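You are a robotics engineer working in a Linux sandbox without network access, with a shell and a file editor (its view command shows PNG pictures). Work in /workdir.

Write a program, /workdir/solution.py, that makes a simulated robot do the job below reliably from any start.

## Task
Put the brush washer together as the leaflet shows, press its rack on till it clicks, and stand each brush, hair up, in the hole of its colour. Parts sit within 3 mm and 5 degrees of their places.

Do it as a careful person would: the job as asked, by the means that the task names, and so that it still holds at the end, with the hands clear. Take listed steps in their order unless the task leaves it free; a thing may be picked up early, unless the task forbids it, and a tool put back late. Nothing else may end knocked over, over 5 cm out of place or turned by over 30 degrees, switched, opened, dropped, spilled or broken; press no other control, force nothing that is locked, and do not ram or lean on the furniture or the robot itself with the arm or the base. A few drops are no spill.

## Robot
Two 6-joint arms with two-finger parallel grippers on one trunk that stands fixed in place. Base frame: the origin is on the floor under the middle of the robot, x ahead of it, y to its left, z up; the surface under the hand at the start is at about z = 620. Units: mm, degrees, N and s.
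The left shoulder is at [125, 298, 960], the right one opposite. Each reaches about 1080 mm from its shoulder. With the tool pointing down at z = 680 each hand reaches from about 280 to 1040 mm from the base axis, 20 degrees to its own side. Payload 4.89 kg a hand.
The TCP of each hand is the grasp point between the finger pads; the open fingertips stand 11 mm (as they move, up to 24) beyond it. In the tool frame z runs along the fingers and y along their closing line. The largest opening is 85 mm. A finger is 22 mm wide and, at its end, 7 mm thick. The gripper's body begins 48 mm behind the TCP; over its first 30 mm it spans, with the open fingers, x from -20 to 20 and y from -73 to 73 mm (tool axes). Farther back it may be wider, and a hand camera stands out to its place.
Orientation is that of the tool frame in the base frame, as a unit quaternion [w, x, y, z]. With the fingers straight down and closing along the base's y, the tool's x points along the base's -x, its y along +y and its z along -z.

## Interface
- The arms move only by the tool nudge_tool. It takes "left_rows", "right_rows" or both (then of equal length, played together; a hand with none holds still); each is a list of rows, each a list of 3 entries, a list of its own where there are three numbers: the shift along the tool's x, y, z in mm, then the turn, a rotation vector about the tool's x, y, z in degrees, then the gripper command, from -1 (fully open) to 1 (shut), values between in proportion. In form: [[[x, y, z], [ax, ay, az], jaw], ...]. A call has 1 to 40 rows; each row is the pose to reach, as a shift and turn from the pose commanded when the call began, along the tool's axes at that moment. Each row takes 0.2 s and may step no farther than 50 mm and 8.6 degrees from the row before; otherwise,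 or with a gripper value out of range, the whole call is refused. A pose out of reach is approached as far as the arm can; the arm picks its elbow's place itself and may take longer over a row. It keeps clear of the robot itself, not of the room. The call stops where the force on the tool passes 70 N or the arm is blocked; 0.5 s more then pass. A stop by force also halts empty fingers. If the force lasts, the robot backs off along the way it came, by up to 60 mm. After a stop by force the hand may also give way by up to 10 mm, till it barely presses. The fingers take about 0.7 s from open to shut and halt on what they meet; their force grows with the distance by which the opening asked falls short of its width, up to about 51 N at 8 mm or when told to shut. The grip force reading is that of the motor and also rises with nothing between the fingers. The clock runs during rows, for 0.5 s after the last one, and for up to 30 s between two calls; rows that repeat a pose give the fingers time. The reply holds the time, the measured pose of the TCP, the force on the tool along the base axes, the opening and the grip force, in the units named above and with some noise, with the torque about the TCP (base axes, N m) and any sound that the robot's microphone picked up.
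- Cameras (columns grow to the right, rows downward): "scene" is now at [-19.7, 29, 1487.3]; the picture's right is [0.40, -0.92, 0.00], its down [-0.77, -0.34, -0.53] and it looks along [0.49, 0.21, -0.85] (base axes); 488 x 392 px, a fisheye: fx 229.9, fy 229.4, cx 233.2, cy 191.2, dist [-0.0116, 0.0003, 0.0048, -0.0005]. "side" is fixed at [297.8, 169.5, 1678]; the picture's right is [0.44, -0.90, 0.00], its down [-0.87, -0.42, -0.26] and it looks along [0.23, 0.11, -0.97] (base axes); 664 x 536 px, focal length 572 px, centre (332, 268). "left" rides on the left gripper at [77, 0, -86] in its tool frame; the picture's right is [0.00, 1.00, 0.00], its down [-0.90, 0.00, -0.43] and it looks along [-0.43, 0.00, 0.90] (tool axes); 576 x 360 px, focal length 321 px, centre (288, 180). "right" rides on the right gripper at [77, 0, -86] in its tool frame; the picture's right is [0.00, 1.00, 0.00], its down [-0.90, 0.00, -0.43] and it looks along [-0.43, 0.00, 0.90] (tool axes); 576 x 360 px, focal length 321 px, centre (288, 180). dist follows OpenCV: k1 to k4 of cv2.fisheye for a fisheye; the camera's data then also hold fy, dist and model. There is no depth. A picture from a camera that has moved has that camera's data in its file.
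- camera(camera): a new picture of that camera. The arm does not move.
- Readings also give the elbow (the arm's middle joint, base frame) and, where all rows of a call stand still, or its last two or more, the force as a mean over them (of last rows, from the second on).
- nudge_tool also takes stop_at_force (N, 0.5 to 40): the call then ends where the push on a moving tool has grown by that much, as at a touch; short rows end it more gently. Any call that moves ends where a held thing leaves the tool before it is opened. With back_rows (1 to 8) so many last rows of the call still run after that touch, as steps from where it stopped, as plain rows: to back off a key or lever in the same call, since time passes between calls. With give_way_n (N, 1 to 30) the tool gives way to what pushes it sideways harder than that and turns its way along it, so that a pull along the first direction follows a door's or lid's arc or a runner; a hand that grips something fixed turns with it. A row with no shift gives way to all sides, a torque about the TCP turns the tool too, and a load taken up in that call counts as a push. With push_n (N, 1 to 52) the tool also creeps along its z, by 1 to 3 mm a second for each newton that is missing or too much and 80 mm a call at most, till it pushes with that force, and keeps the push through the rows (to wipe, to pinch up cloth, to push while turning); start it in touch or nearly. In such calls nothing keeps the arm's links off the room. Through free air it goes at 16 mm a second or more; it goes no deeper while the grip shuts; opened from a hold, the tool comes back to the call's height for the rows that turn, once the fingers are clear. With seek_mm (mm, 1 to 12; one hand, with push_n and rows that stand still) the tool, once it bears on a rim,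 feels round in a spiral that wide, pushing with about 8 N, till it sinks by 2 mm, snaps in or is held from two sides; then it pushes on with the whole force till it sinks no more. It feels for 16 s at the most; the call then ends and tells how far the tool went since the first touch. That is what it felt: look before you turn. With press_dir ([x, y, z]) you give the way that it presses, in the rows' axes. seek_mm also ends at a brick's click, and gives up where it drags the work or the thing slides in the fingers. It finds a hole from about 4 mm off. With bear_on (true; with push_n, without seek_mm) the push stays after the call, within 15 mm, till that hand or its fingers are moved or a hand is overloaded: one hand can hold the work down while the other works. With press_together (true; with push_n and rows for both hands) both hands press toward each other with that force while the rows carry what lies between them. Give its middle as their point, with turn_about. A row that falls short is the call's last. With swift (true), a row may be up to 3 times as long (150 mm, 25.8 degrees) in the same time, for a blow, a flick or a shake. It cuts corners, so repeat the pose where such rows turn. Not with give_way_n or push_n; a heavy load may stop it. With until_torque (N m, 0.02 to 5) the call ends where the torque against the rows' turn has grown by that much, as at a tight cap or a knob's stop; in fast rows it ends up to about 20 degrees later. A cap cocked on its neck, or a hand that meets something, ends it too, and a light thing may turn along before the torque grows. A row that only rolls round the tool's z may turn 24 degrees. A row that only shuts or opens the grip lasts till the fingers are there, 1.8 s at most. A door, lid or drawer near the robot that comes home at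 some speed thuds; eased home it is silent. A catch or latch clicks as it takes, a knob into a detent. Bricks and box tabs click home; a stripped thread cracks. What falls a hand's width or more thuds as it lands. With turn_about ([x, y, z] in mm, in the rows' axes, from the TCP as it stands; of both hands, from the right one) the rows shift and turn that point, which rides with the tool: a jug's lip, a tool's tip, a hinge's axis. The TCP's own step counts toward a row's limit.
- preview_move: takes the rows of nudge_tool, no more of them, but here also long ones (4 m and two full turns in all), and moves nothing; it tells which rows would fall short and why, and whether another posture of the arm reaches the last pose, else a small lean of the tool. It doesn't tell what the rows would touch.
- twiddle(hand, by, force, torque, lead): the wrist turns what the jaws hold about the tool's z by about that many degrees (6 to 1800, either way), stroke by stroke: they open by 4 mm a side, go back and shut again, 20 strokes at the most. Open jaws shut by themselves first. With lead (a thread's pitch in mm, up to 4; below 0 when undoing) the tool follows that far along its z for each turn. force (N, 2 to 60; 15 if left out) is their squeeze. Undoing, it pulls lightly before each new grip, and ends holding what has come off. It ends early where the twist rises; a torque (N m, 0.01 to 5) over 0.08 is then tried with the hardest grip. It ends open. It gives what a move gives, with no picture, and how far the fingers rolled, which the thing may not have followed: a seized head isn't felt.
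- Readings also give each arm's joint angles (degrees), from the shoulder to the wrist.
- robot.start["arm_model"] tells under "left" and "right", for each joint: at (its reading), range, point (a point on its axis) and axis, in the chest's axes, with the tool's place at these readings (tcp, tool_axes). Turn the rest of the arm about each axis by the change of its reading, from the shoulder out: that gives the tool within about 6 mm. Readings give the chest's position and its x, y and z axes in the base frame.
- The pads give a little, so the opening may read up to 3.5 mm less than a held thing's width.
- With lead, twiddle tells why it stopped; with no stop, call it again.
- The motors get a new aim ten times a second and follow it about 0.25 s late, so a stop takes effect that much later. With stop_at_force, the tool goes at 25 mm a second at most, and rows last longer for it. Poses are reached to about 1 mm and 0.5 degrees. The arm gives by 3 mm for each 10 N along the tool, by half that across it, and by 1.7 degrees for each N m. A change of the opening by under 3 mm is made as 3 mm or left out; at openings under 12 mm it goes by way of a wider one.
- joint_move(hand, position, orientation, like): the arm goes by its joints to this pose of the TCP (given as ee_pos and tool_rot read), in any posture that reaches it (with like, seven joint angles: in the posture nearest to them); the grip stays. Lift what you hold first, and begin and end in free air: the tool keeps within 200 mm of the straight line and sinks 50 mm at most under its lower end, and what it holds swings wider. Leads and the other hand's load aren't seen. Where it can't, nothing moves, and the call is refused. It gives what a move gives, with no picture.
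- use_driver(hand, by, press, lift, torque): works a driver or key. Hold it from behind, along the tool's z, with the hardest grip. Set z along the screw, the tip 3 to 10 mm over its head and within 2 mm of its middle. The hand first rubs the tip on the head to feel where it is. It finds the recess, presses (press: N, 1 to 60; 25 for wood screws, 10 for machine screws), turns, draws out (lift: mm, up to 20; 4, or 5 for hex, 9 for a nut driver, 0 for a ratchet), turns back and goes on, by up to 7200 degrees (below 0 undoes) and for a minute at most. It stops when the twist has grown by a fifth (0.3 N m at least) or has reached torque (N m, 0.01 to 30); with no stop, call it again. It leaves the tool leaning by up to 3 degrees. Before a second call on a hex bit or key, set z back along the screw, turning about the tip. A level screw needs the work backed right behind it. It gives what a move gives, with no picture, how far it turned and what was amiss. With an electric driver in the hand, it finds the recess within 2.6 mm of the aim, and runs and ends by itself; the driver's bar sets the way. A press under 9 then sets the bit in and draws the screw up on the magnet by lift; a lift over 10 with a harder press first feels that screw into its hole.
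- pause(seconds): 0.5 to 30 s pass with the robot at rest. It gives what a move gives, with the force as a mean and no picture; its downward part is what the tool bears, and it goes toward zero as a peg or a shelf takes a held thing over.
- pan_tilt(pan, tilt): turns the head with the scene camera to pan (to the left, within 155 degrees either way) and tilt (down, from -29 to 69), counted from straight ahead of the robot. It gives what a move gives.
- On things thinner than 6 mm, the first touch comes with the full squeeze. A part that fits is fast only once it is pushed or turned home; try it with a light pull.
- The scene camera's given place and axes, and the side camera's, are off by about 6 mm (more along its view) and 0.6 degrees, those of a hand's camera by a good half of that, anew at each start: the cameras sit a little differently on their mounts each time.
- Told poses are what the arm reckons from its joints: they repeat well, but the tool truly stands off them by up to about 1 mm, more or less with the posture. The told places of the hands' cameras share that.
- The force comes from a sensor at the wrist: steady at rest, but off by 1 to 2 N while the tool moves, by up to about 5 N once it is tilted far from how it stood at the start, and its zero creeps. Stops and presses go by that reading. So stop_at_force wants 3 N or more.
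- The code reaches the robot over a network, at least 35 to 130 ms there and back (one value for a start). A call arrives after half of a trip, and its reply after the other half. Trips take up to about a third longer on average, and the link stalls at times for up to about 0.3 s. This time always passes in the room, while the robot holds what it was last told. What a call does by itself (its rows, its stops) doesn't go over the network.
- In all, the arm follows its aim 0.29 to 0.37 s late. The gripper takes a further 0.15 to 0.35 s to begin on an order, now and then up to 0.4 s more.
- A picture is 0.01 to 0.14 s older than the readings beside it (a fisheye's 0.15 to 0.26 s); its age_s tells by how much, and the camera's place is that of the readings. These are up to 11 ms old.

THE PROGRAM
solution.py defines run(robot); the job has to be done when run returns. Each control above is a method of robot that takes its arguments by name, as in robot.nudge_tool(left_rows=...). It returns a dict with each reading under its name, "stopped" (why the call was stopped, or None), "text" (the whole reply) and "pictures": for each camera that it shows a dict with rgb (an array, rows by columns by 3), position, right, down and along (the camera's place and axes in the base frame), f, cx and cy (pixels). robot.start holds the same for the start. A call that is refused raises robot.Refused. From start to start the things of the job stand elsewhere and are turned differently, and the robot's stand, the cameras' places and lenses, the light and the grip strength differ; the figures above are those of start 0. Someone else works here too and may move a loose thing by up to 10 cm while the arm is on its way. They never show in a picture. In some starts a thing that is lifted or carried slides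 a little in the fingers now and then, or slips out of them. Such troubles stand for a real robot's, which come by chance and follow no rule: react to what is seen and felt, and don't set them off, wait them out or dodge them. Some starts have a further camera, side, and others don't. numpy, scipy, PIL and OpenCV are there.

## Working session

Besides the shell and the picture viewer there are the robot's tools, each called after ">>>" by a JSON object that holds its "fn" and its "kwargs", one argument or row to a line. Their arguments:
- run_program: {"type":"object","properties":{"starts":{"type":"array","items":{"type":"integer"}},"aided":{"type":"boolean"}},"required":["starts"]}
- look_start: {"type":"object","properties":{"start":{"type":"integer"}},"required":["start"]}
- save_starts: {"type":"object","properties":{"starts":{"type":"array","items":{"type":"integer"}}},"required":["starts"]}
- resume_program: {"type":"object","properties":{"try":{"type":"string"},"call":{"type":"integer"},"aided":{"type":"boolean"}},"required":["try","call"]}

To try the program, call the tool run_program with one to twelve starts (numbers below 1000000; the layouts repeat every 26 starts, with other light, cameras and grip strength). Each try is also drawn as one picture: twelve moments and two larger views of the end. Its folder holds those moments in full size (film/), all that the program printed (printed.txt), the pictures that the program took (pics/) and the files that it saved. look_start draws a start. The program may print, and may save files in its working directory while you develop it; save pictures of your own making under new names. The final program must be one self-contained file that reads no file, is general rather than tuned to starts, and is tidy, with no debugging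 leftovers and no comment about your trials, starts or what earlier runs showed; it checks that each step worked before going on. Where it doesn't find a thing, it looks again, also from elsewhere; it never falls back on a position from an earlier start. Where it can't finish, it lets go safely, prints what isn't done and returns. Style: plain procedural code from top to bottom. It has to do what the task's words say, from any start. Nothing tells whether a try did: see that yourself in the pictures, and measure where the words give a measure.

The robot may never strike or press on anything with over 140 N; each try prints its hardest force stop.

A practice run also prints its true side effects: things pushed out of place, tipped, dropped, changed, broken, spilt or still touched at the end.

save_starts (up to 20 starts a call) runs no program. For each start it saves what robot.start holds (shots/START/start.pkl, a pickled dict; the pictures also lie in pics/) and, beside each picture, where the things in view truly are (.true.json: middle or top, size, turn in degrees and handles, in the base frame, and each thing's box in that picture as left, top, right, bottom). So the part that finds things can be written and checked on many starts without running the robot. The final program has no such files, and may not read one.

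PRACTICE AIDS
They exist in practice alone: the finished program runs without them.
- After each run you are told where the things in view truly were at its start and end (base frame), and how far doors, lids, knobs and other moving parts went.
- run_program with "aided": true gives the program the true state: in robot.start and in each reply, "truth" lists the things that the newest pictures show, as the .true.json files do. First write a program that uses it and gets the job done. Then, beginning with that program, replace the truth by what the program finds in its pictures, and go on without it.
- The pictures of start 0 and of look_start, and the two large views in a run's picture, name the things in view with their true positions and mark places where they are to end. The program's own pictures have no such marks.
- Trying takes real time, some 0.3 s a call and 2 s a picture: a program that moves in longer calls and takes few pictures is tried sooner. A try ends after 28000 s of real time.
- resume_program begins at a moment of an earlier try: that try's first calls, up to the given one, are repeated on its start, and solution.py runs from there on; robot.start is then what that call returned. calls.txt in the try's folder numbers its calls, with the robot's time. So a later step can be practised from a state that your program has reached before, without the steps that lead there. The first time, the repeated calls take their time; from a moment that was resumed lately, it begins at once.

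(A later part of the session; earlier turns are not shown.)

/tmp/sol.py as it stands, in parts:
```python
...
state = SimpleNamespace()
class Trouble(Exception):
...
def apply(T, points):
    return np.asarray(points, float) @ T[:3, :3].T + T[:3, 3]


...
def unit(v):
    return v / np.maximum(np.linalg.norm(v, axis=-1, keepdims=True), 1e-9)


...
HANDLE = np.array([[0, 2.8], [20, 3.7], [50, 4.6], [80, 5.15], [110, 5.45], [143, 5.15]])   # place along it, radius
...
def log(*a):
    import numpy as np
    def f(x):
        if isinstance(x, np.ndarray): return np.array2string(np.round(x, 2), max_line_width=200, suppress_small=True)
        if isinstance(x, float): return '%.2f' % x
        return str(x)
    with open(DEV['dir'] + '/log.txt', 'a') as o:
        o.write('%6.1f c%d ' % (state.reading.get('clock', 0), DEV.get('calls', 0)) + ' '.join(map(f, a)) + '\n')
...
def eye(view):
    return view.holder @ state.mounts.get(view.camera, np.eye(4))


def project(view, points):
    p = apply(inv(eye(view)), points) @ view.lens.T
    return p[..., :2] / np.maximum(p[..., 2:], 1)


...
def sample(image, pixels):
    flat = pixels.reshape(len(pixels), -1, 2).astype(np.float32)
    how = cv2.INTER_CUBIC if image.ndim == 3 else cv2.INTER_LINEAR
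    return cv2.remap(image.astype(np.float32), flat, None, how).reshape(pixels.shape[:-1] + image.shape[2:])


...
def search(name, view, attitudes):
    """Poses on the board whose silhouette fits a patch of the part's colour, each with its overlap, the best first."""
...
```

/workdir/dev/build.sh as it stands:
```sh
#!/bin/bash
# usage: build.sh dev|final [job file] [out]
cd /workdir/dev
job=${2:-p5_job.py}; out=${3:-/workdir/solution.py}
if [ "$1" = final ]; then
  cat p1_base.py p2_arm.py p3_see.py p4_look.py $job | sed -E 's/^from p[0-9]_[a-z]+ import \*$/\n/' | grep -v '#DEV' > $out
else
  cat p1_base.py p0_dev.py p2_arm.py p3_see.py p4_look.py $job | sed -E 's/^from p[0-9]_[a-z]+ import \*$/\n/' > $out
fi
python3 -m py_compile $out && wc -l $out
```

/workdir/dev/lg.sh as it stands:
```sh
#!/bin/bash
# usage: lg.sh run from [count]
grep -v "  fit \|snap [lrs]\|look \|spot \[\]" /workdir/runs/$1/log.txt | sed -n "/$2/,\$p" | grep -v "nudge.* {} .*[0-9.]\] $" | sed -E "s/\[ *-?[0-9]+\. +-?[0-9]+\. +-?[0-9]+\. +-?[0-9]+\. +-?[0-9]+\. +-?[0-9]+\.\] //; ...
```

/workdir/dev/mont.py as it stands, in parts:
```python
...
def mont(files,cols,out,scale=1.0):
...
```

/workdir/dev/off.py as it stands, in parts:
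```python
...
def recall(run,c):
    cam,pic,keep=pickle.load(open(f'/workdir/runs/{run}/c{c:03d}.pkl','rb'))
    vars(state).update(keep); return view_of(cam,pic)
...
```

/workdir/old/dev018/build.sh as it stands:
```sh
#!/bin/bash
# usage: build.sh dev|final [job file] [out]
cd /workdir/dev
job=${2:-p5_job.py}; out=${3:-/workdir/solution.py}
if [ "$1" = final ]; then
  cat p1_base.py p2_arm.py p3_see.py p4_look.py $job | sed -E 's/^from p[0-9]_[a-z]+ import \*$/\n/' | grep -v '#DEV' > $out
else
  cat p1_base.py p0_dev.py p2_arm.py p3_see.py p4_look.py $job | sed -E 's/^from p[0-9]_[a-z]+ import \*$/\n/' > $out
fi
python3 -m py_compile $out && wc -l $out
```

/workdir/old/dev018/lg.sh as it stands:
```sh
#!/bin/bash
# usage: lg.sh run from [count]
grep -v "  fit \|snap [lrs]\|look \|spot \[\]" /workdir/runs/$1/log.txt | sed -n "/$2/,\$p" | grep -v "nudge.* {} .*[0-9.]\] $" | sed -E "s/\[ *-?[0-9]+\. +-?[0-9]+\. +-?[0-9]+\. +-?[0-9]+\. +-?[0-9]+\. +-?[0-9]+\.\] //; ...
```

>>> {"fn": "run_program", "kwargs": {
  "starts": [106,108,114,119,124,129]
}}

```text
start 106: the program ran to its end; ended at 2907 s after 1143 calls; force stops 0; side effects: none; picture: runs/021_start106/film.png
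truly, at the start (base frame, mm): long divider middle [718.0, 190.0, 672.0], turned -180.0 degrees; short divider middle [633.0, 190.0, 672.0], turned -90.0 degrees; scrub plate middle [579.0, 339.0, 670.0], turned 73.0 degrees; wiper comb middle [506.0, 142.0, 644.0], turned -42.0 degrees; flat wash brush middle [606.0, -321.0, 649.0], turned -90.0 degrees; stippling brush middle [605.0, -259.0, 649.0], turned -90.0 degrees; pointed brush middle [606.0, -381.0, 649.0], turned -90.0 degrees; brush rack middle [783.0, -417.0, 646.0], turned 91.0 degrees; brush basin middle [638.0, -50.0, 664.0], turned -90.0 degrees; washer parts board middle [638.0, -50.0, 635.0], turned -90.0 degrees
truly, at the end (base frame, mm): long divider middle [605.0, -51.0, 674.0], turned -91.0 degrees; short divider middle [604.0, -101.0, 674.0], turned 89.0 degrees; scrub plate middle [607.0, 5.0, 675.0], turned -91.0 degrees; wiper comb middle [606.0, -4.0, 702.0], turned -91.0 degrees; flat wash brush middle [718.0, 1.0, 740.0], turned 61.0 degrees; stippling brush middle [717.0, -52.0, 740.0], turned -102.0 degrees; pointed brush middle [717.0, -107.0, 740.0], turned -79.0 degrees; brush rack middle [718.0, -51.0, 667.0], turned -91.0 degrees
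truly, parts that move: top plan chest drawer slides from 0 (shut) to 613 (open) mm: 0 at the start, 0 to 0 on the way, 0 at the end; second plan chest drawer slides from 0 (shut) to 613 (open) mm: 0 at the start, 0 to 0 on the way, 0 at the end; third plan chest drawer slides from 0 (shut) to 613 (open) mm: 0 at the start, 0 to 0 on the way, 0 at the end
Trying again, since the red brush did not go in.
Trying again, since the red brush did not go in.
Trying again, since the green brush was no longer where it had been.
Trying again, since the green brush could not be made out.
Trying again, since the green brush could not be made out.
Trying again, since the green brush could not be made out.
Trying again, since the green brush could not be made out.
Trying again, since the green brush could not be made out.
Trying again, since the green brush could not be made out.
Trying again, since the green brush could not be made out.
Trying again, since the green brush could not be made out.
Trying again, since the green brush could not be made out.
Stopping, since the green brush could not be put in its place.
Not in place: green brush.

start 108: the program ran to its end; ended at 1038 s after 438 calls; force stops 0; side effects: none; picture: runs/021_start108/film.png
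truly, at the start (base frame, mm): long divider middle [718.0, 240.0, 672.0], turned 180.0 degrees; short divider middle [633.0, 240.0, 672.0], turned -90.0 degrees; scrub plate middle [685.0, 388.0, 670.0], turned -94.0 degrees; wiper comb middle [485.0, 307.0, 644.0], turned -39.0 degrees; flat wash brush middle [605.0, -271.0, 649.0], turned -90.0 degrees; stippling brush middle [605.0, -209.0, 649.0], turned -90.0 degrees; pointed brush middle [605.0, -331.0, 649.0], turned -90.0 degrees; brush rack middle [816.0, -355.0, 644.0], turned 119.0 degrees; brush basin middle [638.0, 0.0, 664.0], turned -90.0 degrees; washer parts board middle [638.0, 0.0, 635.0], turned -90.0 degrees; top plan chest drawer middle [719.0, 0.0, 532.0], slid to 0.0 (shut 0.0, open 613.0)
truly, at the end (base frame, mm): long divider middle [610.0, -2.0, 674.0], turned -90.0 degrees; short divider middle [610.0, -50.0, 674.0], turned -90.0 degrees; scrub plate middle [609.0, 55.0, 675.0], turned -90.0 degrees; wiper comb middle [610.0, 45.0, 702.0], turned -90.0 degrees; flat wash brush middle [720.0, 55.0, 740.0], turned -79.0 degrees; stippling brush middle [723.0, 2.0, 740.0], turned -102.0 degrees; pointed brush middle [720.0, -51.0, 740.0], turned -79.0 degrees; brush rack middle [723.0, 0.0, 667.0], turned -90.0 degrees
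truly, parts that move: top plan chest drawer slides from 0 (shut) to 613 (open) mm: 0 at the start, 0 to 0 on the way, 0 at the end; second plan chest drawer slides from 0 (shut) to 613 (open) mm: 0 at the start, 0 to 0 on the way, 0 at the end; third plan chest drawer slides from 0 (shut) to 613 (open) mm: 0 at the start, 0 to 0 on the way, 0 at the end
Trying again, since the scrub plate was no longer where it had been.
The washer is assembled and the brushes stand in it.

start 114: the program ran to its end; ended at 1086 s after 424 calls; force stops 0; side effects: none; picture: runs/021_start114/film.png
truly, at the start (base frame, mm): long divider middle [718.0, 440.0, 672.0], turned 180.0 degrees; short divider middle [633.0, 440.0, 672.0], turned -90.0 degrees; scrub plate middle [653.0, 620.0, 670.0], turned -105.0 degrees; wiper comb middle [528.0, 420.0, 644.0], turned -89.0 degrees; flat wash brush middle [605.0, -71.0, 649.0], turned -90.0 degrees; stippling brush middle [605.0, -9.0, 649.0], turned -90.0 degrees; pointed brush middle [605.0, -131.0, 649.0], turned -90.0 degrees; brush rack middle [814.0, -85.0, 645.0], turned 30.0 degrees; brush basin middle [638.0, 200.0, 664.0], turned -90.0 degrees; washer parts board middle [638.0, 200.0, 635.0], turned -90.0 degrees
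truly, at the end (base frame, mm): long divider middle [609.0, 197.0, 674.0], turned -90.0 degrees; short divider middle [609.0, 148.0, 674.0], turned 90.0 degrees; scrub plate middle [608.0, 254.0, 675.0], turned -90.0 degrees; wiper comb middle [609.0, 245.0, 702.0], turned -90.0 degrees; flat wash brush middle [721.0, 252.0, 740.0], turned -78.0 degrees; stippling brush middle [721.0, 199.0, 740.0], turned -101.0 degrees; pointed brush middle [722.0, 150.0, 740.0], turned -79.0 degrees; brush rack middle [722.0, 200.0, 667.0], turned -90.0 degrees
truly, parts that move: top plan chest drawer slides from 0 (shut) to 613 (open) mm: 0 at the start, 0 to 0 on the way, 0 at the end; second plan chest drawer slides from 0 (shut) to 613 (open) mm: 0 at the start, 0 to 0 on the way, 0 at the end; third plan chest drawer slides from 0 (shut) to 613 (open) mm: 0 at the start, 0 to 0 on the way, 0 at the end
The washer is assembled and the brushes stand in it.

start 119: the program ran to its end; ended at 1289 s after 471 calls; force stops 0; side effects: none; picture: runs/021_start119/film.png
truly, at the start (base frame, mm): long divider middle [718.0, 440.0, 672.0], turned 180.0 degrees; short divider middle [633.0, 440.0, 672.0], turned -90.0 degrees; scrub plate middle [650.0, 606.0, 670.0], turned -129.0 degrees; wiper comb middle [515.0, 338.0, 644.0], turned -91.0 degrees; flat wash brush middle [605.0, -71.0, 649.0], turned -90.0 degrees; stippling brush middle [605.0, -9.0, 649.0], turned -90.0 degrees; pointed brush middle [605.0, -131.0, 649.0], turned -90.0 degrees; brush rack middle [609.0, -177.0, 646.0], turned -2.0 degrees; brush basin middle [638.0, 200.0, 664.0], turned -90.0 degrees; washer parts board middle [638.0, 200.0, 635.0], turned -90.0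 degrees
truly, at the end (base frame, mm): long divider middle [609.0, 197.0, 674.0], turned -90.0 degrees; short divider middle [610.0, 148.0, 674.0], turned 90.0 degrees; scrub plate middle [609.0, 254.0, 675.0], turned -90.0 degrees; wiper comb middle [610.0, 244.0, 702.0], turned -90.0 degrees; flat wash brush middle [721.0, 252.0, 740.0], turned -79.0 degrees; stippling brush middle [721.0, 200.0, 740.0], turned -101.0 degrees; pointed brush middle [722.0, 147.0, 740.0], turned -101.0 degrees; brush rack middle [722.0, 200.0, 667.0], turned -90.0 degrees
truly, parts that move: top plan chest drawer slides from 0 (shut) to 613 (open) mm: 0 at the start, 0 to 0 on the way, 0 at the end; second plan chest drawer slides from 0 (shut) to 613 (open) mm: 0 at the start, 0 to 0 on the way, 0 at the end; third plan chest drawer slides from 0 (shut) to 613 (open) mm: 0 at the start, 0 to 0 on the way, 0 at the end
Trying again, since the short divider slipped out of the fingers.
The washer is assembled and the brushes stand in it.

start 124: the program ran to its end; ended at 1048 s after 434 calls; force stops 0; side effects: none; picture: runs/021_start124/film.png
truly, at the start (base frame, mm): long divider middle [718.0, 240.0, 672.0], turned 180.0 degrees; short divider middle [633.0, 240.0, 672.0], turned -90.0 degrees; scrub plate middle [623.0, 385.0, 670.0], turned -157.0 degrees; wiper comb middle [574.0, 155.0, 644.0], turned -96.0 degrees; flat wash brush middle [605.0, -271.0, 649.0], turned -90.0 degrees; stippling brush middle [605.0, -209.0, 649.0], turned -90.0 degrees; pointed brush middle [605.0, -331.0, 649.0], turned -90.0 degrees; brush rack middle [789.0, -339.0, 646.0], turned -148.0 degrees; brush basin middle [638.0, 0.0, 664.0], turned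 -90.0 degrees; brush washer leaflet middle [944.0, -40.0, 753.0], turned -86.0 degrees; washer parts board middle [638.0, 0.0, 635.0], turned -90.0 degrees
truly, at the end (base frame, mm): long divider middle [605.0, -1.0, 674.0], turned -89.0 degrees; short divider middle [606.0, -50.0, 674.0], turned -90.0 degrees; scrub plate middle [604.0, 56.0, 675.0], turned -89.0 degrees; wiper comb middle [605.0, 46.0, 702.0], turned -89.0 degrees; flat wash brush middle [720.0, 57.0, 740.0], turned -79.0 degrees; stippling brush middle [715.0, 6.0, 740.0], turned -101.0 degrees; pointed brush middle [717.0, -49.0, 740.0], turned -77.0 degrees; brush rack middle [717.0, 3.0, 667.0], turned -89.0 degrees
truly, parts that move: top plan chest drawer slides from 0 (shut) to 613 (open) mm: 0 at the start, 0 to 0 on the way, 0 at the end; second plan chest drawer slides from 0 (shut) to 613 (open) mm: 0 at the start, 0 to 0 on the way, 0 at the end; third plan chest drawer slides from 0 (shut) to 613 (open) mm: 0 at the start, 0 to 0 on the way, 0 at the end
Trying again, since the rack did not go in.
The washer is assembled and the brushes stand in it.

start 129: the program ran to its end; ended at 1218 s after 457 calls; force stops 0; side effects: none; picture: runs/021_start129/film.png
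truly, at the start (base frame, mm): long divider middle [668.0, 240.0, 672.0], turned 180.0 degrees; short divider middle [583.0, 240.0, 672.0], turned -90.0 degrees; scrub plate middle [624.0, 385.0, 670.0], turned 96.0 degrees; wiper comb middle [452.0, 282.0, 635.0], turned 180.0 degrees; flat wash brush middle [555.0, -271.0, 649.0], turned -90.0 degrees; stippling brush middle [555.0, -209.0, 649.0], turned -90.0 degrees; pointed brush middle [555.0, -331.0, 649.0], turned -90.0 degrees; brush rack middle [734.0, -287.0, 646.0], turned 136.0 degrees; brush basin middle [588.0, 0.0, 664.0], turned -90.0 degrees
truly, at the end (base frame, mm): long divider middle [555.0, -4.0, 674.0], turned -91.0 degrees; short divider middle [554.0, -52.0, 674.0], turned -91.0 degrees; scrub plate middle [557.0, 53.0, 675.0], turned -91.0 degrees; wiper comb middle [555.0, 44.0, 702.0], turned -91.0 degrees; flat wash brush middle [666.0, 47.0, 740.0], turned -79.0 degrees; stippling brush middle [667.0, -4.0, 740.0], turned -102.0 degrees; pointed brush middle [671.0, -58.0, 740.0], turned -80.0 degrees; brush rack middle [668.0, -3.0, 667.0], turned -91.0 degrees
truly, parts that move: top plan chest drawer slides from 0 (shut) to 613 (open) mm: 0 at the start, 0 to 0 on the way, 0 at the end; second plan chest drawer slides from 0 (shut) to 613 (open) mm: 0 at the start, 0 to 0 on the way, 0 at the end; third plan chest drawer slides from 0 (shut) to 613 (open) mm: 0 at the start, 0 to 0 on the way, 0 at the end
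Trying again, since the long divider slipped out of the fingers.
The washer is assembled and the brushes stand in it.
```

```bash
cd /workdir && dev/lg.sh 021_start106 "===== red" 120 190 | cut -c1-190
```

```text
 904.1 c327 ===== red brush
 904.1 c327 seated? red brush [-221.65 -318.32 -2.87 -0.41 91.12 0.64]
 915.5 c331 inspect red brush 1 0.90 [-136.68 -279.72 6.36 -1.42 87.22 1.44]
 931.9 c335 inspect red brush 2 0.88 [-132.85 -270.55 20.43 -0.06 90.03 0.09]
 931.9 c335 seated? red brush [-216.58 -322.22 5.2 0.02 90.22 0.2 ]
 931.9 c335 pick red brush right 5.85 [ -9.55 0. 119.55 0. 135. 0. ] 28.50
 950.4 c342 nudge right 10 F6 off 0.60 0.20 [ 4.3 -1.3 -1.6] 28.40 
 952.4 c343 nudge right 6 F4 off 0.60 0.20 [ 4.5 -1. -1.6] 28.40 
 952.4 c343 arrived [-0.06 0.52 0.22 -0.02 -0.1 0.17]
 957.2 c345 nudge right 10 F30 off 0.20 0.10 [ 4.4 -1. -2.6] 10.80 
 957.2 c345 goal red brush 0 0.72 0
 997.3 c355 washer rack 0.96 18.29
 997.3 c355 hold? red brush 0.78 35.12
 997.3 c355 hold red brush [-0.66 0.01 -1.21 0.13 -0.47 -0.11]
 997.3 c355 offset [ 0.19 0.48 96.35 -0.1 -0.36 0.26]
1002.0 c357 nudge right 8 F6 off 0.60 0.20 [-2.7 2.3 3. ] 10.40 
1003.1 c360 washer rack 1.00 51.25
1003.1 c360 hold? red brush 0.84 34.49
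1003.1 c360 hold red brush [-0.07 0.04 0.05 0.02 0.05 0. ]
1003.1 c360 offset [-0.49 -0.32 59.78 -0.08 0.14 0.02]
1005.8 c361 nudge right 3 F4 off 0.30 0.20 [-2.6 2.3 3.2] 10.40 
1005.8 c361 offset [-0.5 -0.31 56.88 -0.08 0.14 0.02]
1008.6 c362 nudge right 10 F4 off 1.20 0.10 [-2.3 2.2 5.9] 10.40 
1009.9 c363 nudge right 11 F10 off 40.90 0.20 [-2.2 2.4 4.6] 10.40 stopped in row 4
1009.9 c363 down [-0.11 -0.15 51.08 -0.02 0.14 0.17]
1012.0 c364 nudge right 40 F6 off 27.70 0.20 [-1.9 2.2 4.3] 10.40 stopped in row 7
1012.0 c364 seated [-0.21 -0.2 51.08 -0.08 0.14 0.02]
1013.1 c367 washer rack 1.00 58.83
1013.1 c367 hold? red brush 0.85 32.02
1013.1 c367 hold red brush [-0.26 -0.06 0.8 0.01 -4.16 0. ]
1013.1 c367 offset [ 8.85 -0.25 51.6 -0.12 -4.21 0.05]
1013.1 c367 TROUBLE the red brush did not go in
1016.2 c368 nudge right 6 F25 off 0.00 0.00 [-2.6 2.3 2.4] 10.40 
1016.2 c368 goal red brush 0 0.73 0
1073.3 c381 washer rack 0.97 38.88
1073.3 c381 hold? red brush 0.80 35.28
1073.3 c381 hold red brush [ 7.65 -0.02 12.24 -0.03 -0.08 0.03]
1073.3 c381 offset [ 3.5 0.65 79.21 0.24 -0.47 0.04]
1077.0 c383 nudge right 4 F6 off 0.70 0.40 [-2. 2. 2.8] 10.40 
1078.1 c386 washer rack 1.00 50.35
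1078.1 c386 hold? red brush 0.79 34.87
1078.1 c386 hold red brush [-0.41 0. 0.27 0.01 0.2 -0. ]
1078.1 c386 offset [-0.47 0.23 60.12 0.25 0.3 -0.08]
1080.9 c387 nudge right 4 F4 off 0.50 0.40 [-2.2 2. 2.8] 10.40 
1080.9 c387 offset [ 0.96 0.14 56.65 0.18 -0.31 -0.22]
1083.7 c388 nudge right 10 F4 off 0.40 0.40 [-2. 2. 2.8] 10.40 
1085.7 c389 nudge right 10 F10 off 25.70 0.30 [-1.6 2.1 3.3] 10.40 stopped in row 7
1085.7 c389 down [ 0.7 0.37 36.55 0.18 -0.31 -0.22]
1087.7 c390 nudge right 40 F6 off 27.80 0.40 [-2. 2.4 3.6] 10.40 stopped in row 7
1087.7 c390 seated [ 0.55 0.13 36.63 -0.18 -0.2 -0.24]
1088.8 c393 washer rack 0.99 74.41
1088.8 c393 hold? red brush 0.87 24.63
1088.8 c393 hold red brush [ 4.15 -0.18 1.84 -0.07 -5.4 0.06]
1088.8 c393 offset [10.86 -0.24 34.24 -0.18 -5.41 -0.21]
1088.8 c393 TROUBLE the red brush did not go in
1092.6 c394 nudge right 9 F25 off 0.70 0.00 [-2. 1.8 1.9] 10.40 
1092.6 c394 goal red brush 0 0.74 0
1146.0 c406 washer rack 0.97 53.74
1146.0 c406 hold? red brush 0.77 42.50
1146.0 c406 hold red brush [ 5.59 -0.01 22.35 0.04 4.18 -0.03]
1146.0 c406 offset [-2.85 0.37 72.49 0.17 4.46 0.2 ]
1149.5 c408 nudge right 3 F6 off 1.00 0.30 [-2.2 2.2 2.6] 10.40 
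1150.7 c411 washer rack 0.97 48.14
1150.7 c411 hold? red brush 0.83 40.03
1150.7 c411 hold red brush [ 0.5 -0.02 1.66 -0.02 -1.85 -0.01]
1150.7 c411 offset [ 5.45 -0.87 58.64 -0.09 -1.64 0.29]
1154.0 c413 nudge right 1 F6 off 0.60 0.30 [-1.9 1.6 2.5] 10.40 
1155.1 c416 washer rack 0.99 49.41
1155.1 c416 hold? red brush 0.81 39.42
1155.1 c416 hold red brush [ 0.07 0.15 -0.66 0.07 -0.92 -0.05]
1155.1 c416 offset [ 2.19 -0.14 60.67 0.1 -1.01 -0.22]
1157.9 c417 nudge right 4 F4 off 0.70 0.50 [-2.1 1.7 2.2] 10.40 
1157.9 c417 offset [ 0.39 -0.22 56.97 -0.22 0.08 0.4 ]
1160.9 c418 nudge right 11 F4 off 0.30 0.20 [-1.9 1.9 2.4] 10.40 
1163.7 c419 nudge right 10 F10 off 2.10 0.10 [-1.9 2.1 6.6] 10.40 
1163.7 c419 down [ 0.56 0.16 13.01 -0.05 -0.03 -0.15]
1165.7 c420 nudge right 36 F6 off 26.40 0.20 [-1.8 2. 4. ] 10.40 stopped in row 7
1165.7 c420 seated [ 0.36 0.35 12.97 -0.15 0.08 -0.18]
1166.9 c423 washer rack 1.00 73.39
1166.9 c423 hold? red brush 0.86 25.31
1166.9 c423 hold red brush [ 3.94 -0.07 7.44 -0.06 -1.78 0.05]
1166.9 c423 offset [ 6.2 0.04 5.34 -0.06 -1.7 -0.26]
1174.0 c429 washer rack 0.98 73.54
1174.0 c429 left red brush 0.25 29.38
1209.0 c437 inspect red brush 1 0.82 [ 60.68 108.31 15.09 71.56 67.56 66.33]
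1220.0 c440 inspect red brush 2 0.95 [ 44.05 96.43 73.75 -152.02 -4.02 -94.92]
1220.0 c440 seated? red brush [-39.26 45.04 57.56 -2.01 116.26 1.22]
1226.2 c443 inspect red brush 1 1.00 [ 44.04 95.08 71.54 -2.03 115.88 1.19]
1242.5 c447 inspect red brush 2 0.94 [ 44.92 96.93 73.51 -2.41 115.04 1.71]
1242.5 c447 seated? red brush [-38.38 45.53 57.32 -2.33 115.25 1.45]
1242.5 c447 pick red brush right 23.11 [-21.43 0. 93.03 81.72 0. 160.38] 19.50
1277.6 c453 nudge right 10 F6 off 0.30 0.20 [0.2 0.8 1. ] 19.20 
1279.6 c454 nudge right 6 F4 off 0.40 0.20 [0.2 1. 1.1] 19.20 
1279.6 c454 arrived [-0.15 -0.24 -0.21 0.12 -0.08 -0.19]
1284.3 c456 nudge right 10 F30 off 0.50 0.10 [-0.2 0.8 0.3] 10.80 
1284.3 c456 goal red brush 1 15.93 [125. -77.5 5.4 69.28 69.28 -69.28]
1298.9 c460 hold? red brush 0.94 12.00
1298.9 c460 hold red brush [-0.66 -0.1 -0.29 -0.05 -0.01 0.11]
1302.3 c462 nudge right 7 F5 off 0.60 0.30 [ 0.5 -2. 1.1] 10.80 
1305.4 c463 nudge right 25 F4 off 11.90 0.20 [ 0.4 -1.7 2. ] 10.80 stopped in row 12
1305.4 c463 stood [ 0.01 0.57 0.05 0.22 0.04 -0.08]
1310.3 c466 seated? red brush [129.44 41.31 -11.14 0.09 89.93 -0.67]
1322.6 c470 inspect red brush 1 0.97 [127.55 -78.57 2.07 68.61 71.81 -66.72]
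1337.7 c474 inspect red brush 2 0.92 [127.01 -76.61 2.75 67.8 68.59 -69.45]
1337.7 c474 seated? red brush [128.38 42.73 -13.66 -0.49 88.61 0.17]
1337.7 c474 pick red brush right 11.14 [-19.77 0. 118.5 0. 144. 0. ] 28.50
1368.0 c482 nudge right 10 F6 off 0.10 0.20 [ 2.8 3.3 -0.8] 28.40 
1369.9 c483 nudge right 6 F4 off 0.60 0.20 [ 2.6 3.4 -0.5] 28.40 
1369.9 c483 arrived [ 0.25 0.34 -0.41 0.06 -0.18 -0.12]
1374.7 c485 nudge right 10 F30 off 0.50 0.10 [ 3. 3.4 -1.2] 10.80 
1374.7 c485 goal red brush 0 0.71 0
1415.4 c495 washer rack 0.99 65.67
1415.4 c495 hold? red brush 0.81 39.50
1415.4 c495 hold red brush [ 0.34 -0.31 -0.39 0.34 -0.18 -0.16]
1415.4 c495 offset [ 0.01 -0.89 94.46 -0.38 -0.13 -0.1 ]
1419.8 c497 nudge right 7 F6 off 0.80 0.30 [-1.5 2. 2.3] 10.80 
1421.0 c500 washer rack 1.00 76.54
1421.0 c500 hold? red brush 0.81 34.85
1421.0 c500 hold red brush [ 0.09 -0.07 -0.06 -0. 0.02 0.05]
1421.0 c500 offset [ 0.27 -0.05 60.39 0.11 -0.19 -0.2 ]
```

```bash
cd /workdir && grep -n "  fit " runs/021_start106/log.txt | awk '$3=="c360"||$3=="c367"||$3=="c386"||$3=="c393"||$2=="c360"||$2=="c367"||$2=="c386"||$2=="c393"' | cut -c1-200 | head -40; cat dev/mont.py
```

```text
719:1003.1 c360   fit 208 rack 2 share 1.00 w 51 x [-0.39  0.19  0.66 -0.06  0.01  0.12] at [720.75 -50.26 635.23  -0.01  -0.19 -89.69]
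721:1003.1 c360   fit 209 red brush 2 share 0.84 w 34 x [ 0.26 -0.18 -0.35  0.02  0.05  0.  ] at [719.39   1.35 703.06  -0.21   0.02   0.33]
722:1003.1 c360   fit 210 red brush 2 share 0.84 w 34 x [ 0.33 -0.26 -0.39  0.01  0.01  0.01] at [719.39   1.28 703.05  -0.2   -0.02   0.33]
723:1003.1 c360   fit 211 red brush 2 share 0.65 w 32 x [ 2.26  0.02 -0.66  0.08  7.03 -0.05] at [734.14   1.47 704.25  -0.27  -8.     0.33]
724:1003.1 c360   fit 212 red brush 2 share 0.84 w 34 x [  0.19  -0.26  -0.35   0.01 -14.89   0.01] at [719.33   1.3  703.1   -0.19   0.08   0.33]
725:1003.1 c360   fit 213 red brush 2 share 0.55 w 31 x [ 8.03  0.26 -3.48  0.29 10.7  -0.09] at [750.27   1.38 709.38  -0.43 -19.33   0.25]
726:1003.1 c360   fit 214 red brush 2 share 0.57 w 35 x [-12.59   0.08   6.51   0.08 -16.59  -0.31] at [705.85   0.9  708.4   -0.55  13.38   0.45]
727:1003.1 c360   fit 215 red brush 2 share 0.80 w 28 x [ 1.19 -0.07  2.56 -0.   -5.91  0.01] at [734.23   1.59 689.95  -0.17  -5.94   0.34]
728:1003.1 c360   fit 216 red brush 2 share 0.64 w 34 x [-0.03  0.11  3.78  0.26  2.84 -0.15] at [746.66   1.15 692.86  -0.45 -12.19   0.3 ]
729:1003.1 c360   fit 217 red brush 2 share 0.75 w 36 x [-15.72  -0.35  -4.39  -0.04  -8.96   0.11] at [717.41   1.44 705.05  -0.1    6.01   0.32]
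730:1003.1 c360   fit 218 red brush 2 share 0.60 w 31 x [ 3.39  0.1  -0.39  0.22  7.26 -0.06] at [760.65   1.39 701.58  -0.34 -22.77   0.26]
731:1003.1 c360   fit 219 red brush 2 share 0.42 w 32 x [-10.08   0.18   9.3    0.2  -10.29  -0.77] at [695.49  -0.18 695.62  -1.03  19.67   0.59]
732:1003.1 c360   fit 220 red brush 2 share 0.76 w 30 x [-4.82 -0.11  5.65 -0.01 -6.27  0.02] at [742.78   1.64 680.18  -0.15  -6.3    0.34]
733:1003.1 c360   fit 221 red brush 2 share 0.80 w 28 x [-7.51 -0.06  0.68 -0.02  6.07  0.01] at [741.42   1.69 686.74  -0.14  -8.96   0.34]
734:1003.1 c360   fit 222 red brush 2 share 0.54 w 30 x [-7.94  0.14  7.81  0.32 -5.05 -0.57] at [712.67   0.03 679.38  -0.88   9.92   0.46]
735:1003.1 c360   fit 223 red brush 2 share 0.57 w 32 x [-8.3   0.04 -1.76  0.14 10.85 -0.04] at [758.3    1.49 695.94  -0.27 -19.18   0.28]
736:1003.1 c360   fit 224 red brush 2 share 0.39 w 25 x [-1.94 -0.42 -4.84  0.32 -0.81 -0.98] at [659.6   -1.77 694.52  -1.31  29.16   0.6 ]
749:1013.1 c367   fit 225 rack 2 share 1.00 w 59 x [-0.    0.   -0.02 -0.19  0.03 -0.05] at [720.71 -50.24 635.32  -0.13  -0.02 -89.74]
751:1013.1 c367   fit 226 red brush 2 share 0.76 w 29 x [ 0.42 -0.12 -0.52  0.15  0.55 -0.13] at [718.51   1.11 694.31  -0.41   0.57   0.32]
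752:1013.1 c367   fit 227 red brush 2 share 0.85 w 32 x [-0.31 -0.18  0.73  0.01 -4.16  0.  ] at [729.57   1.53 694.96  -0.2   -4.14   0.32]
753:1013.1 c367   fit 228 red brush 2 share 0.69 w 31 x [-0.15 -0.19  2.31 -0.01 11.21  0.01] at [729.81   1.56 693.62  -0.18  -3.77   0.32]
754:1013.1 c367   fit 229 red brush 2 share 0.80 w 36 x [-9.45 -0.45  5.73 -0.07 -7.83  0.17] at [716.25   1.57 696.71  -0.05   7.19   0.3 ]
755:1013.1 c367   fit 230 red brush 2 share 0.49 w 29 x [ 5.   -0.48 -0.91 -0.66 12.21  0.2 ] at [751.73   2.8  699.78   0.53 -17.77   0.46]
756:1013.1 c367   fit 231 red brush 2 share 0.59 w 35 x [-12.91  -0.15   6.17  -0.03 -16.36   0.14] at [705.75   1.72 700.25  -0.11  13.66   0.31]
757:1013.1 c367   fit 232 red brush 2 share 0.79 w 25 x [-1.82 -0.11  3.47 -0.   -5.44  0.01] at [736.31   1.68 682.54  -0.18  -5.42   0.32]
758:1013.1 c367   fit 233 red brush 2 share 0.78 w 28 x [ 0.32 -0.07  3.82 -0.01  4.75  0.01] at [742.62   1.76 682.87  -0.16 -10.23   0.32]
759:1013.1 c367   fit 234 red brush 2 share 0.52 w 27 x [-0.23  0.27 -1.08 -0.26 -9.61  0.4 ] at [710.57   2.94 683.11   0.25   5.42   0.3 ]
760:1013.1 c367   fit 235 red brush 2 share 0.57 w 31 x [ 4.22 -0.2  -1.12 -0.25  7.17  0.07] at [760.1    2.3  692.89   0.13 -22.8    0.36]
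761:1013.1 c367   fit 236 red brush 2 share 0.59 w 33 x [-10.92   0.04  11.57   0.13 -13.99  -0.48] at [706.22   0.53 684.27  -0.74  16.03   0.49]
762:1013.1 c367   fit 237 red brush 2 share 0.74 w 30 x [-10.84  -0.18   2.66  -0.03  -4.28   0.04] at [740.44   1.71 677.09  -0.15  -4.25   0.32]
763:1013.1 c367   fit 238 red brush 2 share 0.83 w 27 x [-8.63 -0.06 -4.09  0.    5.13  0.  ] at [741.51   1.73 682.64  -0.17  -9.85   0.32]
764:1013.1 c367   fit 239 red brush 2 share 0.68 w 29 x [ -8.29  -0.13   3.72  -0.01 -16.13   0.04] at [737.81   1.72 674.64  -0.17  -1.11   0.32]
765:1013.1 c367   fit 240 red brush 2 share 0.60 w 32 x [-7.51 -0.41 -1.03 -0.55 10.64  0.14] at [759.1    2.85 686.32   0.41 -19.34   0.46]
766:1013.1 c367   fit 241 red brush 2 share 0.50 w 21 x [-1.69 -1.11 -3.07  0.23 -0.75 -0.32] at [660.89  -0.76 684.44  -0.7   29.27   0.33]
810:1078.1 c386   fit 259 rack 2 share 1.00 w 50 x [-0.09  0.08 -0.48 -0.04  0.05  0.26] at [720.31 -50.46 635.6   -0.13   0.04 -89.59]
812:1078.1 c386   fit 260 red brush 2 share 0.79 w 35 x [-0.32 -0.02  0.21  0.01  0.2  -0.  ] at [719.6    1.9  703.56   0.19   0.41   0.33]
813:1078.1 c386   fit 261 red brush 2 share 0.82 w 35 x [-3.11 -0.07  2.72 -0.    1.72  0.01] at [719.83   1.89 703.21   0.2    1.93   0.34]
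814:1078.1 c386   fit 262 red brush 2 share 0.69 w 34 x [ 1.23  0.27 -0.07  0.38  8.55 -0.2 ] at [733.55   1.3  704.91  -0.2   -6.24   0.27]
815:1078.1 c386   fit 263 red brush 2 share 0.71 w 37 x [-12.28  -0.08  -0.42  -0.01  -8.3    0.03] at [713.23   1.82 711.41   0.2    6.91   0.36]
816:1078.1 c386   fit 264 red brush 2 share 0.55 w 31 x [13.32 -0.02 -5.28  0.02  5.24 -0.  ] at [760.69   2.05 715.88   0.26 -24.55   0.21]
import cv2, numpy as np, sys
def mont(files,cols,out,scale=1.0):
    ims=[cv2.imread(f) if isinstance(f,str) else f for f in files]
    ims=[cv2.resize(i,None,fx=scale,fy=scale,interpolation=cv2.INTER_AREA if scale<1 else cv2.INTER_CUBIC) for i in ims]
    h=max(i.shape[0] for i in ims); w=max(i.shape[1] for i in ims)
    rows=(len(ims)+cols-1)//cols
    M=np.zeros((rows*h,cols*w,3),np.uint8)
    for k,i in enumerate(ims):
        M[k//cols*h:k//cols*h+i.shape[0],k%cols*w:k%cols*w+i.shape[1]]=i
    cv2.imwrite(out,M)
if __name__=='__main__':
    mont(sys.argv[4:],int(sys.argv[1]),sys.argv[3],float(sys.argv[2]))
```

```bash
cd /workdir && python3 dev/mont.py 1 0.95 /tmp/m.png runs/021_start106/f{209,227,260}.jpg
```

```text
(no output)
```

View /tmp/m.png

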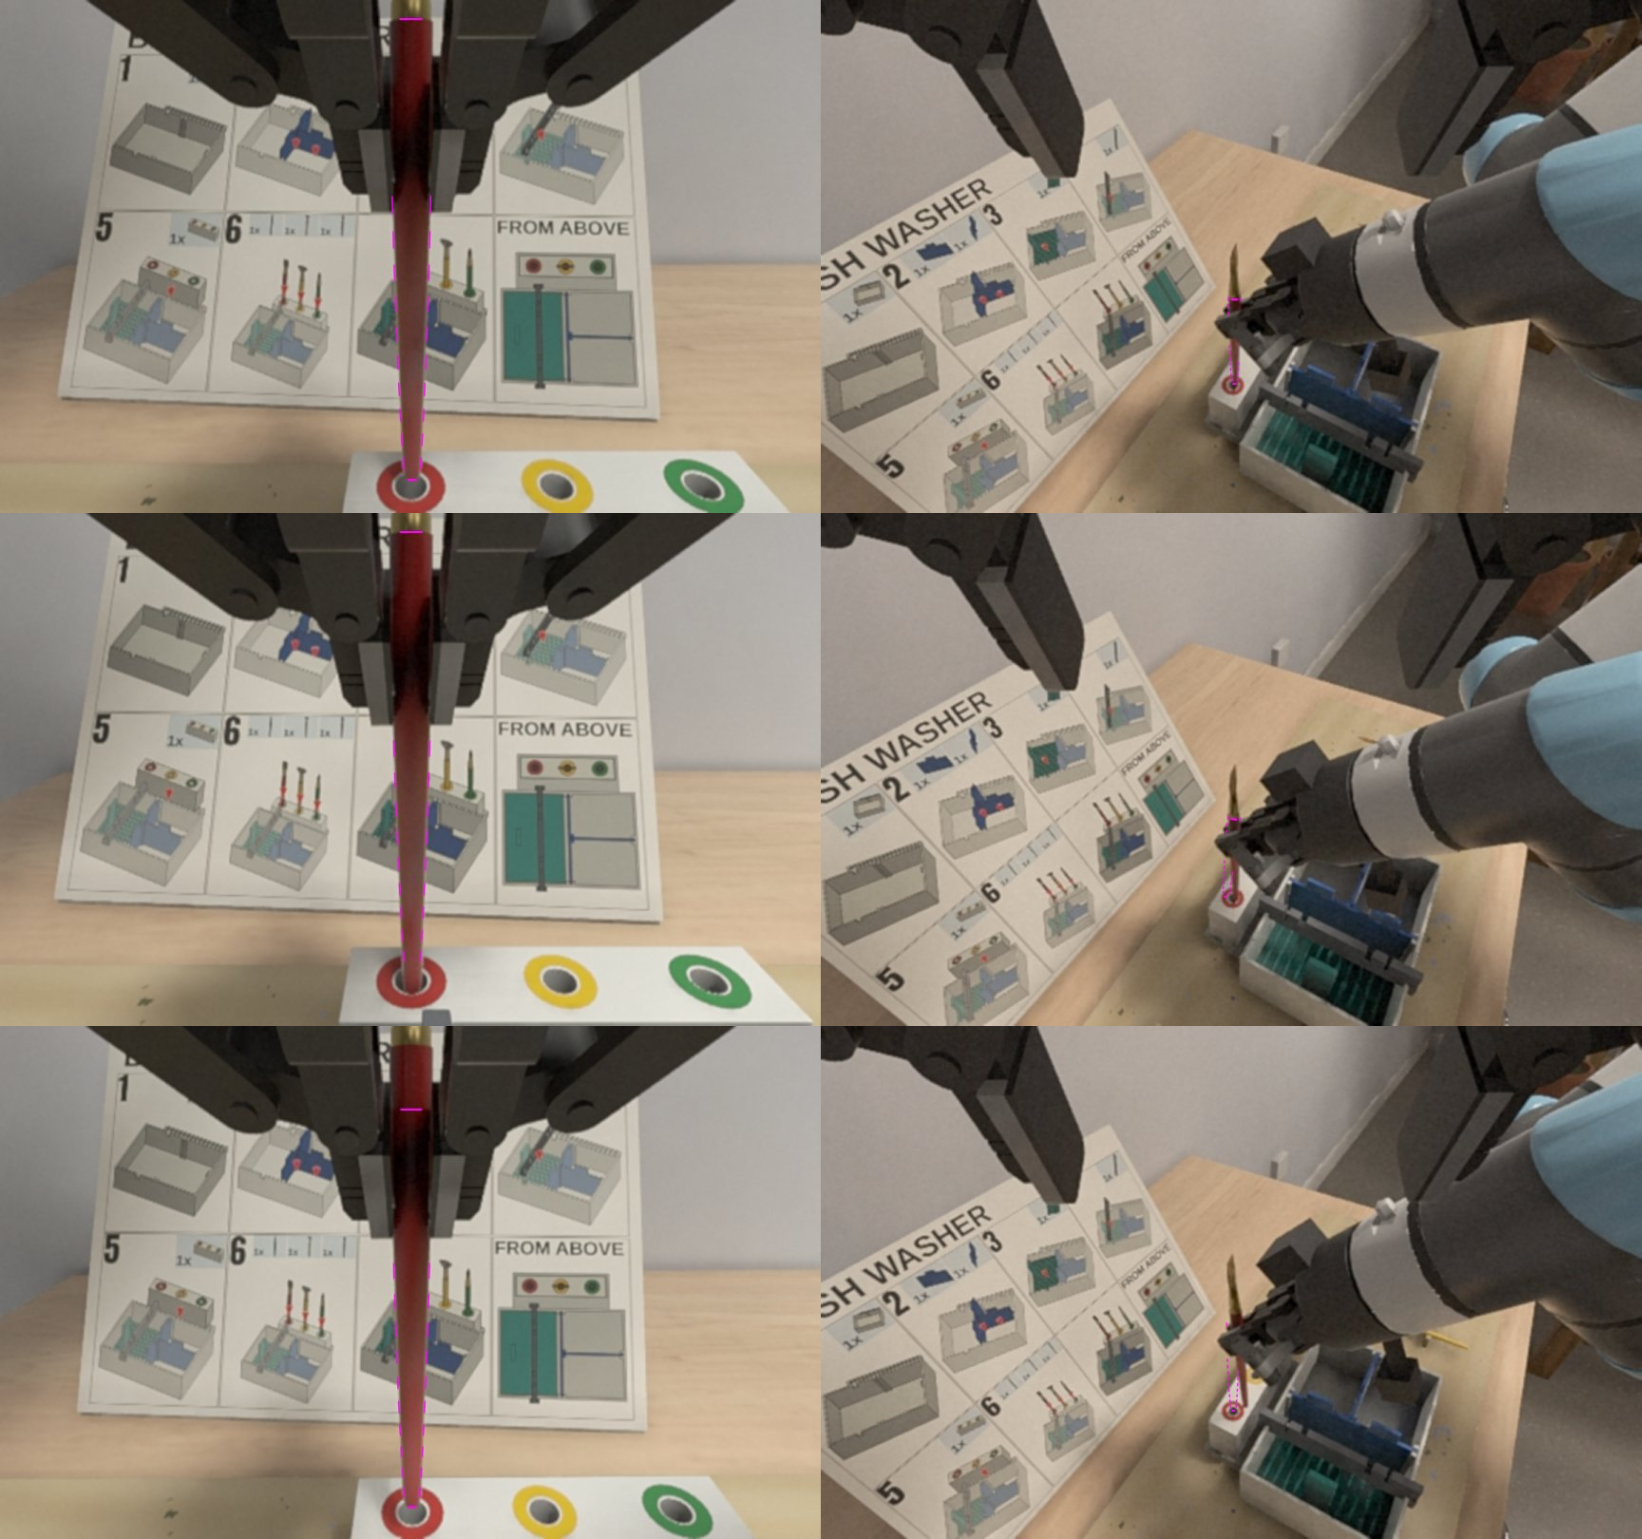

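```bash
cd /workdir && cat > dev/x3.py <<'E'
import sys; sys.path.insert(0,'/workdir/dev')
from off import *
tiles=[]
for c in (359,360,366,367):
    v=recall('021_start106',c)
    p=project(v,apply(state.places['rack'],[[-52,0,66]]))[0]
    im=cv2.getRectSubPix(np.uint8(255*(np.clip(v.rgb[:,:,::-1],0,255)/255)**.7),(64,64) if v.camera=='right' else (40,40),tuple(map(float,p)))
    tiles.append(cv2.rotate(cv2.resize(im,(400,400),interpolation=cv2.INTER_CUBIC),1)); print(c,v.camera,np.linalg.norm(eye(v)[:3,3]-state.places['rack'][:3,3]))
mont(tiles,4,'/tmp/m.png')
E
timeout 100 python3 dev/x3.py; grep -h "offset\|entry\|down\|seated \|=====" runs/021_start1{08,14,19,24,29}/log.txt | awk '/brush/{p=1} /long div/{p=0} p' | grep -A1 -h "offset" | grep -B1 "down\|entry" | grep -v "^--" | cut -c1-100 | head -50
```

```text
359 right 238.54720950623386
360 left 590.4206951796067
366 right 230.66202433242367
367 left 589.6178198617242
 803.6 c332 offset [ 0.15 -0.81 57.41 -0.1   0.21 -0.1 ]
 809.1 c334 down [-0.13 -0.76 11.81 -0.1   0.21 -0.1 ]
 904.7 c380 offset [-0.28 -0.15 57.29 -0.04  0.12 -0.09]
 910.3 c382 down [-0.04  0.1  11.51 -0.04 -0.03 -0.09]
1003.8 c423 offset [ 0.83  0.67 57.35  0.3  -0.43  0.22]
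1009.3 c425 down [-0.65 -0.35 10.75 -0.21  0.19  0.25]
 852.9 c326 offset [ 0.35 -0.3  56.42  0.08 -0.1  -0.07]
 858.2 c328 down [-0.05 -0.22 10.82  0.08 -0.1  -0.07]
 952.0 c369 offset [-1.02  0.18 56.69  0.2   0.22  0.17]
 957.3 c371 down [-0.76  0.04 10.59  0.2   0.22  0.17]
1050.2 c410 offset [-0.1   0.18 57.13  0.31 -0.03 -0.11]
1057.3 c412 down [ 0.29 -0.39 11.64 -0.27 -0.14  0.39]
1048.0 c370 offset [ 0.52 -0.81 56.81 -0.05  0.03  0.06]
1053.4 c372 down [ 0.09 -0.04 10.31 -0.05  0.03  0.06]
1149.3 c413 offset [-0.23  0.09 56.93 -0.23 -0.   -0.17]
1154.6 c415 down [-0.89  0.86 10.7   0.24  0.25 -0.1 ]
1246.7 c454 offset [ 0.14  0.15 57.47 -0.08 -0.26 -0.19]
1252.2 c456 down [ 0.28  0.08 10.66 -0.08 -0.11 -0.19]
 804.7 c335 offset [ 0.62  0.49 57.29  0.29 -0.09 -0.25]
 810.6 c337 down [ 0.49  1.   10.69  0.29 -0.09 -0.25]
 909.6 c377 offset [ 0.01  0.56 56.87  0.19  0.1   0.07]
 915.2 c379 down [-0.28  0.81 10.77  0.19  0.1   0.07]
1011.2 c419 offset [ 0.11 -0.43 57.13  0.08 -0.04  0.04]
1017.0 c421 down [ 0.43  0.38 11.35  0.08 -0.15  0.04]
 978.4 c359 offset [-0.28 -0.06 57.2   0.17  0.16 -0.31]
 984.2 c361 down [-0.19  0.25 10.79  0.09  0.16  0.16]
1078.3 c400 offset [-0.43 -0.37 56.78 -0.19  0.34  0.02]
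1083.9 c402 down [ 0.32 -0.92 11.08 -0.29 -0.17 -0.02]
1181.2 c442 offset [-0.22 -0.24 56.82 -0.02 -0.12 -0.23]
1186.8 c444 down [-0.08  0.14 10.5  -0.02  0.03 -0.23]
```

View /tmp/m.png

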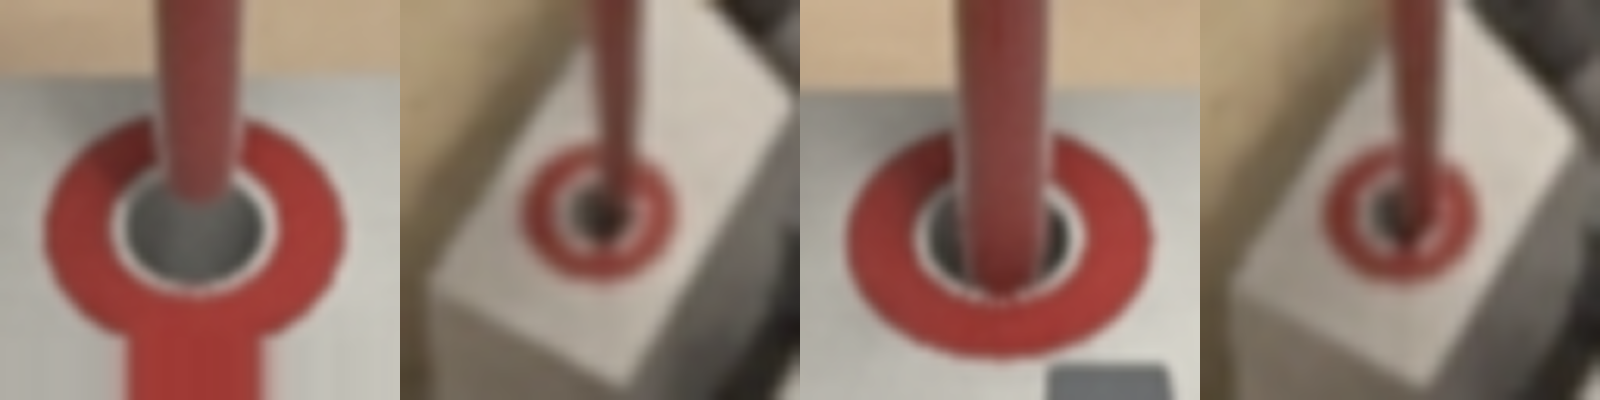

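```bash
cd /workdir && cat > dev/x3.py <<'E'
import sys; sys.path.insert(0,'/workdir/dev')
from off import *
np.set_printoptions(precision=1)
def holds(run):
    for l in open(f'/workdir/runs/{run}/log.txt'):
        m=re.search(r' c(\d+) hold\? (\w+ brush) (\S+) (\S+)',l)
        if m: yield int(m[1]),m[2],float(m[3])
if __name__=='__main__':
  for run in ['021_start114','021_start119','021_start106']:
    seen=set()
    for c,name,share in holds(run):
        if name in seen or not os.path.exists(f'/workdir/runs/{run}/c{c-1:03d}.pkl'): continue
        seen.add(name)
        v=recall(run,c-1); h=v.camera; T=v.holder@state.held[h][1]
        C=eye(v); near=unit(apply(inv(T),C[:3,3])*[1,1,0]); side=np.cross(near,[0,0,1])
        out=[]
        for z in (3,10,20,35,50,65,80,90,135,140):
            s=np.arange(-9,9.01,.1); P=apply(T,np.array([0,0,z])+s[:,None]*side)
            pr=sample(v.rgb,project(v,P)[None])[0]; g=np.linalg.norm(np.gradient(pr,axis=0),axis=1)
            r=np.interp(z,*HANDLE.T)
            a=s[np.argmax(g*(np.abs(s+r)<1.6))]; b=s[np.argmax(g*(np.abs(s-r)<1.6))]
            out.append('%d:%.1f(%+.1f)'%(z,(b-a)/2-r,(a+b)/2))
        print(run[-3:],name[:3],h[0],share,'span',state.spans[h],' '.join(out))
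E
timeout 200 python3 dev/x3.py
```

```text
114 red r 0.88 span 10.4 3:0.1(+0.2) 10:0.1(+0.2) 20:-0.3(+0.2) 35:-0.2(-0.1) 50:-0.4(-0.1) 65:-0.3(+0.0) 80:-0.4(-0.0) 90:-0.2(-0.0) 135:-0.3(-0.3) 140:0.1(-0.1)
114 yel l 0.88 span 10.9 3:-0.0(+0.3) 10:0.1(-0.0) 20:-0.2(+0.3) 35:-0.7(+0.3) 50:-0.2(-0.1) 65:-0.4(+0.2) 80:-0.3(+0.2) 90:-0.1(+0.2) 135:0.1(+0.2) 140:-0.3(+0.2)
114 gre r 0.77 span 10.4 3:0.1(+0.2) 10:-0.3(+0.2) 20:-0.3(+0.2) 35:-0.2(+0.3) 50:-0.6(+0.1) 65:-0.3(-0.0) 80:-0.4(-0.0) 90:-0.2(-0.0) 135:0.9(+0.6) 140:0.2(-0.2)
119 red r 0.87 span 10.4 3:0.0(+0.1) 10:0.1(+0.1) 20:-0.2(-0.0) 35:-0.2(-0.2) 50:-0.6(+0.0) 65:-0.2(+0.0) 80:-0.3(+0.1) 90:-0.1(+0.0) 135:0.8(-0.8) 140:0.3(-0.0)
119 yel l 0.92 span 10.4 3:0.0(+0.2) 10:-0.2(+0.2) 20:-0.2(+0.2) 35:0.4(-0.8) 50:0.0(+0.7) 65:-0.3(+0.1) 80:0.3(-0.5) 90:-0.7(+0.2) 135:-5.2(-9.0) 140:-5.2(-9.0)
119 gre r 0.81 span 10.4 3:0.1(+0.3) 10:0.3(-0.2) 20:-0.5(+0.1) 35:-0.7(+0.1) 50:-0.4(+0.1) 65:0.0(+0.5) 80:0.5(-0.5) 90:1.4(+0.1) 135:-5.2(-9.0) 140:-5.2(-9.0)
106 red r 0.78 span 10.8 3:-0.2(-0.3) 10:-0.3(-0.1) 20:-0.1(-0.2) 35:-0.6(-0.3) 50:-0.4(-0.6) 65:-0.3(-0.2) 80:-0.4(-0.1) 90:-0.2(-0.1) 135:0.7(+0.7) 140:0.2(+0.1)
106 yel r 0.87 span 10.8 3:-0.5(-0.1) 10:-0.0(-0.3) 20:-0.2(-0.3) 35:-0.6(-0.3) 50:-0.7(-0.2) 65:-0.0(+0.3) 80:-0.3(-0.2) 90:-0.3(+0.0) 135:0.0(+0.1) 140:0.2(+0.1)
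106 gre r 0.84 span 10.4 3:0.3(-0.2) 10:-0.0(-0.3) 20:-0.1(-0.2) 35:-0.5(-0.4) 50:-0.6(-0.4) 65:0.1(+0.2) 80:-0.3(-0.2) 90:-0.1(-0.2) 135:0.7(+0.8) 140:0.2(+0.1)
```

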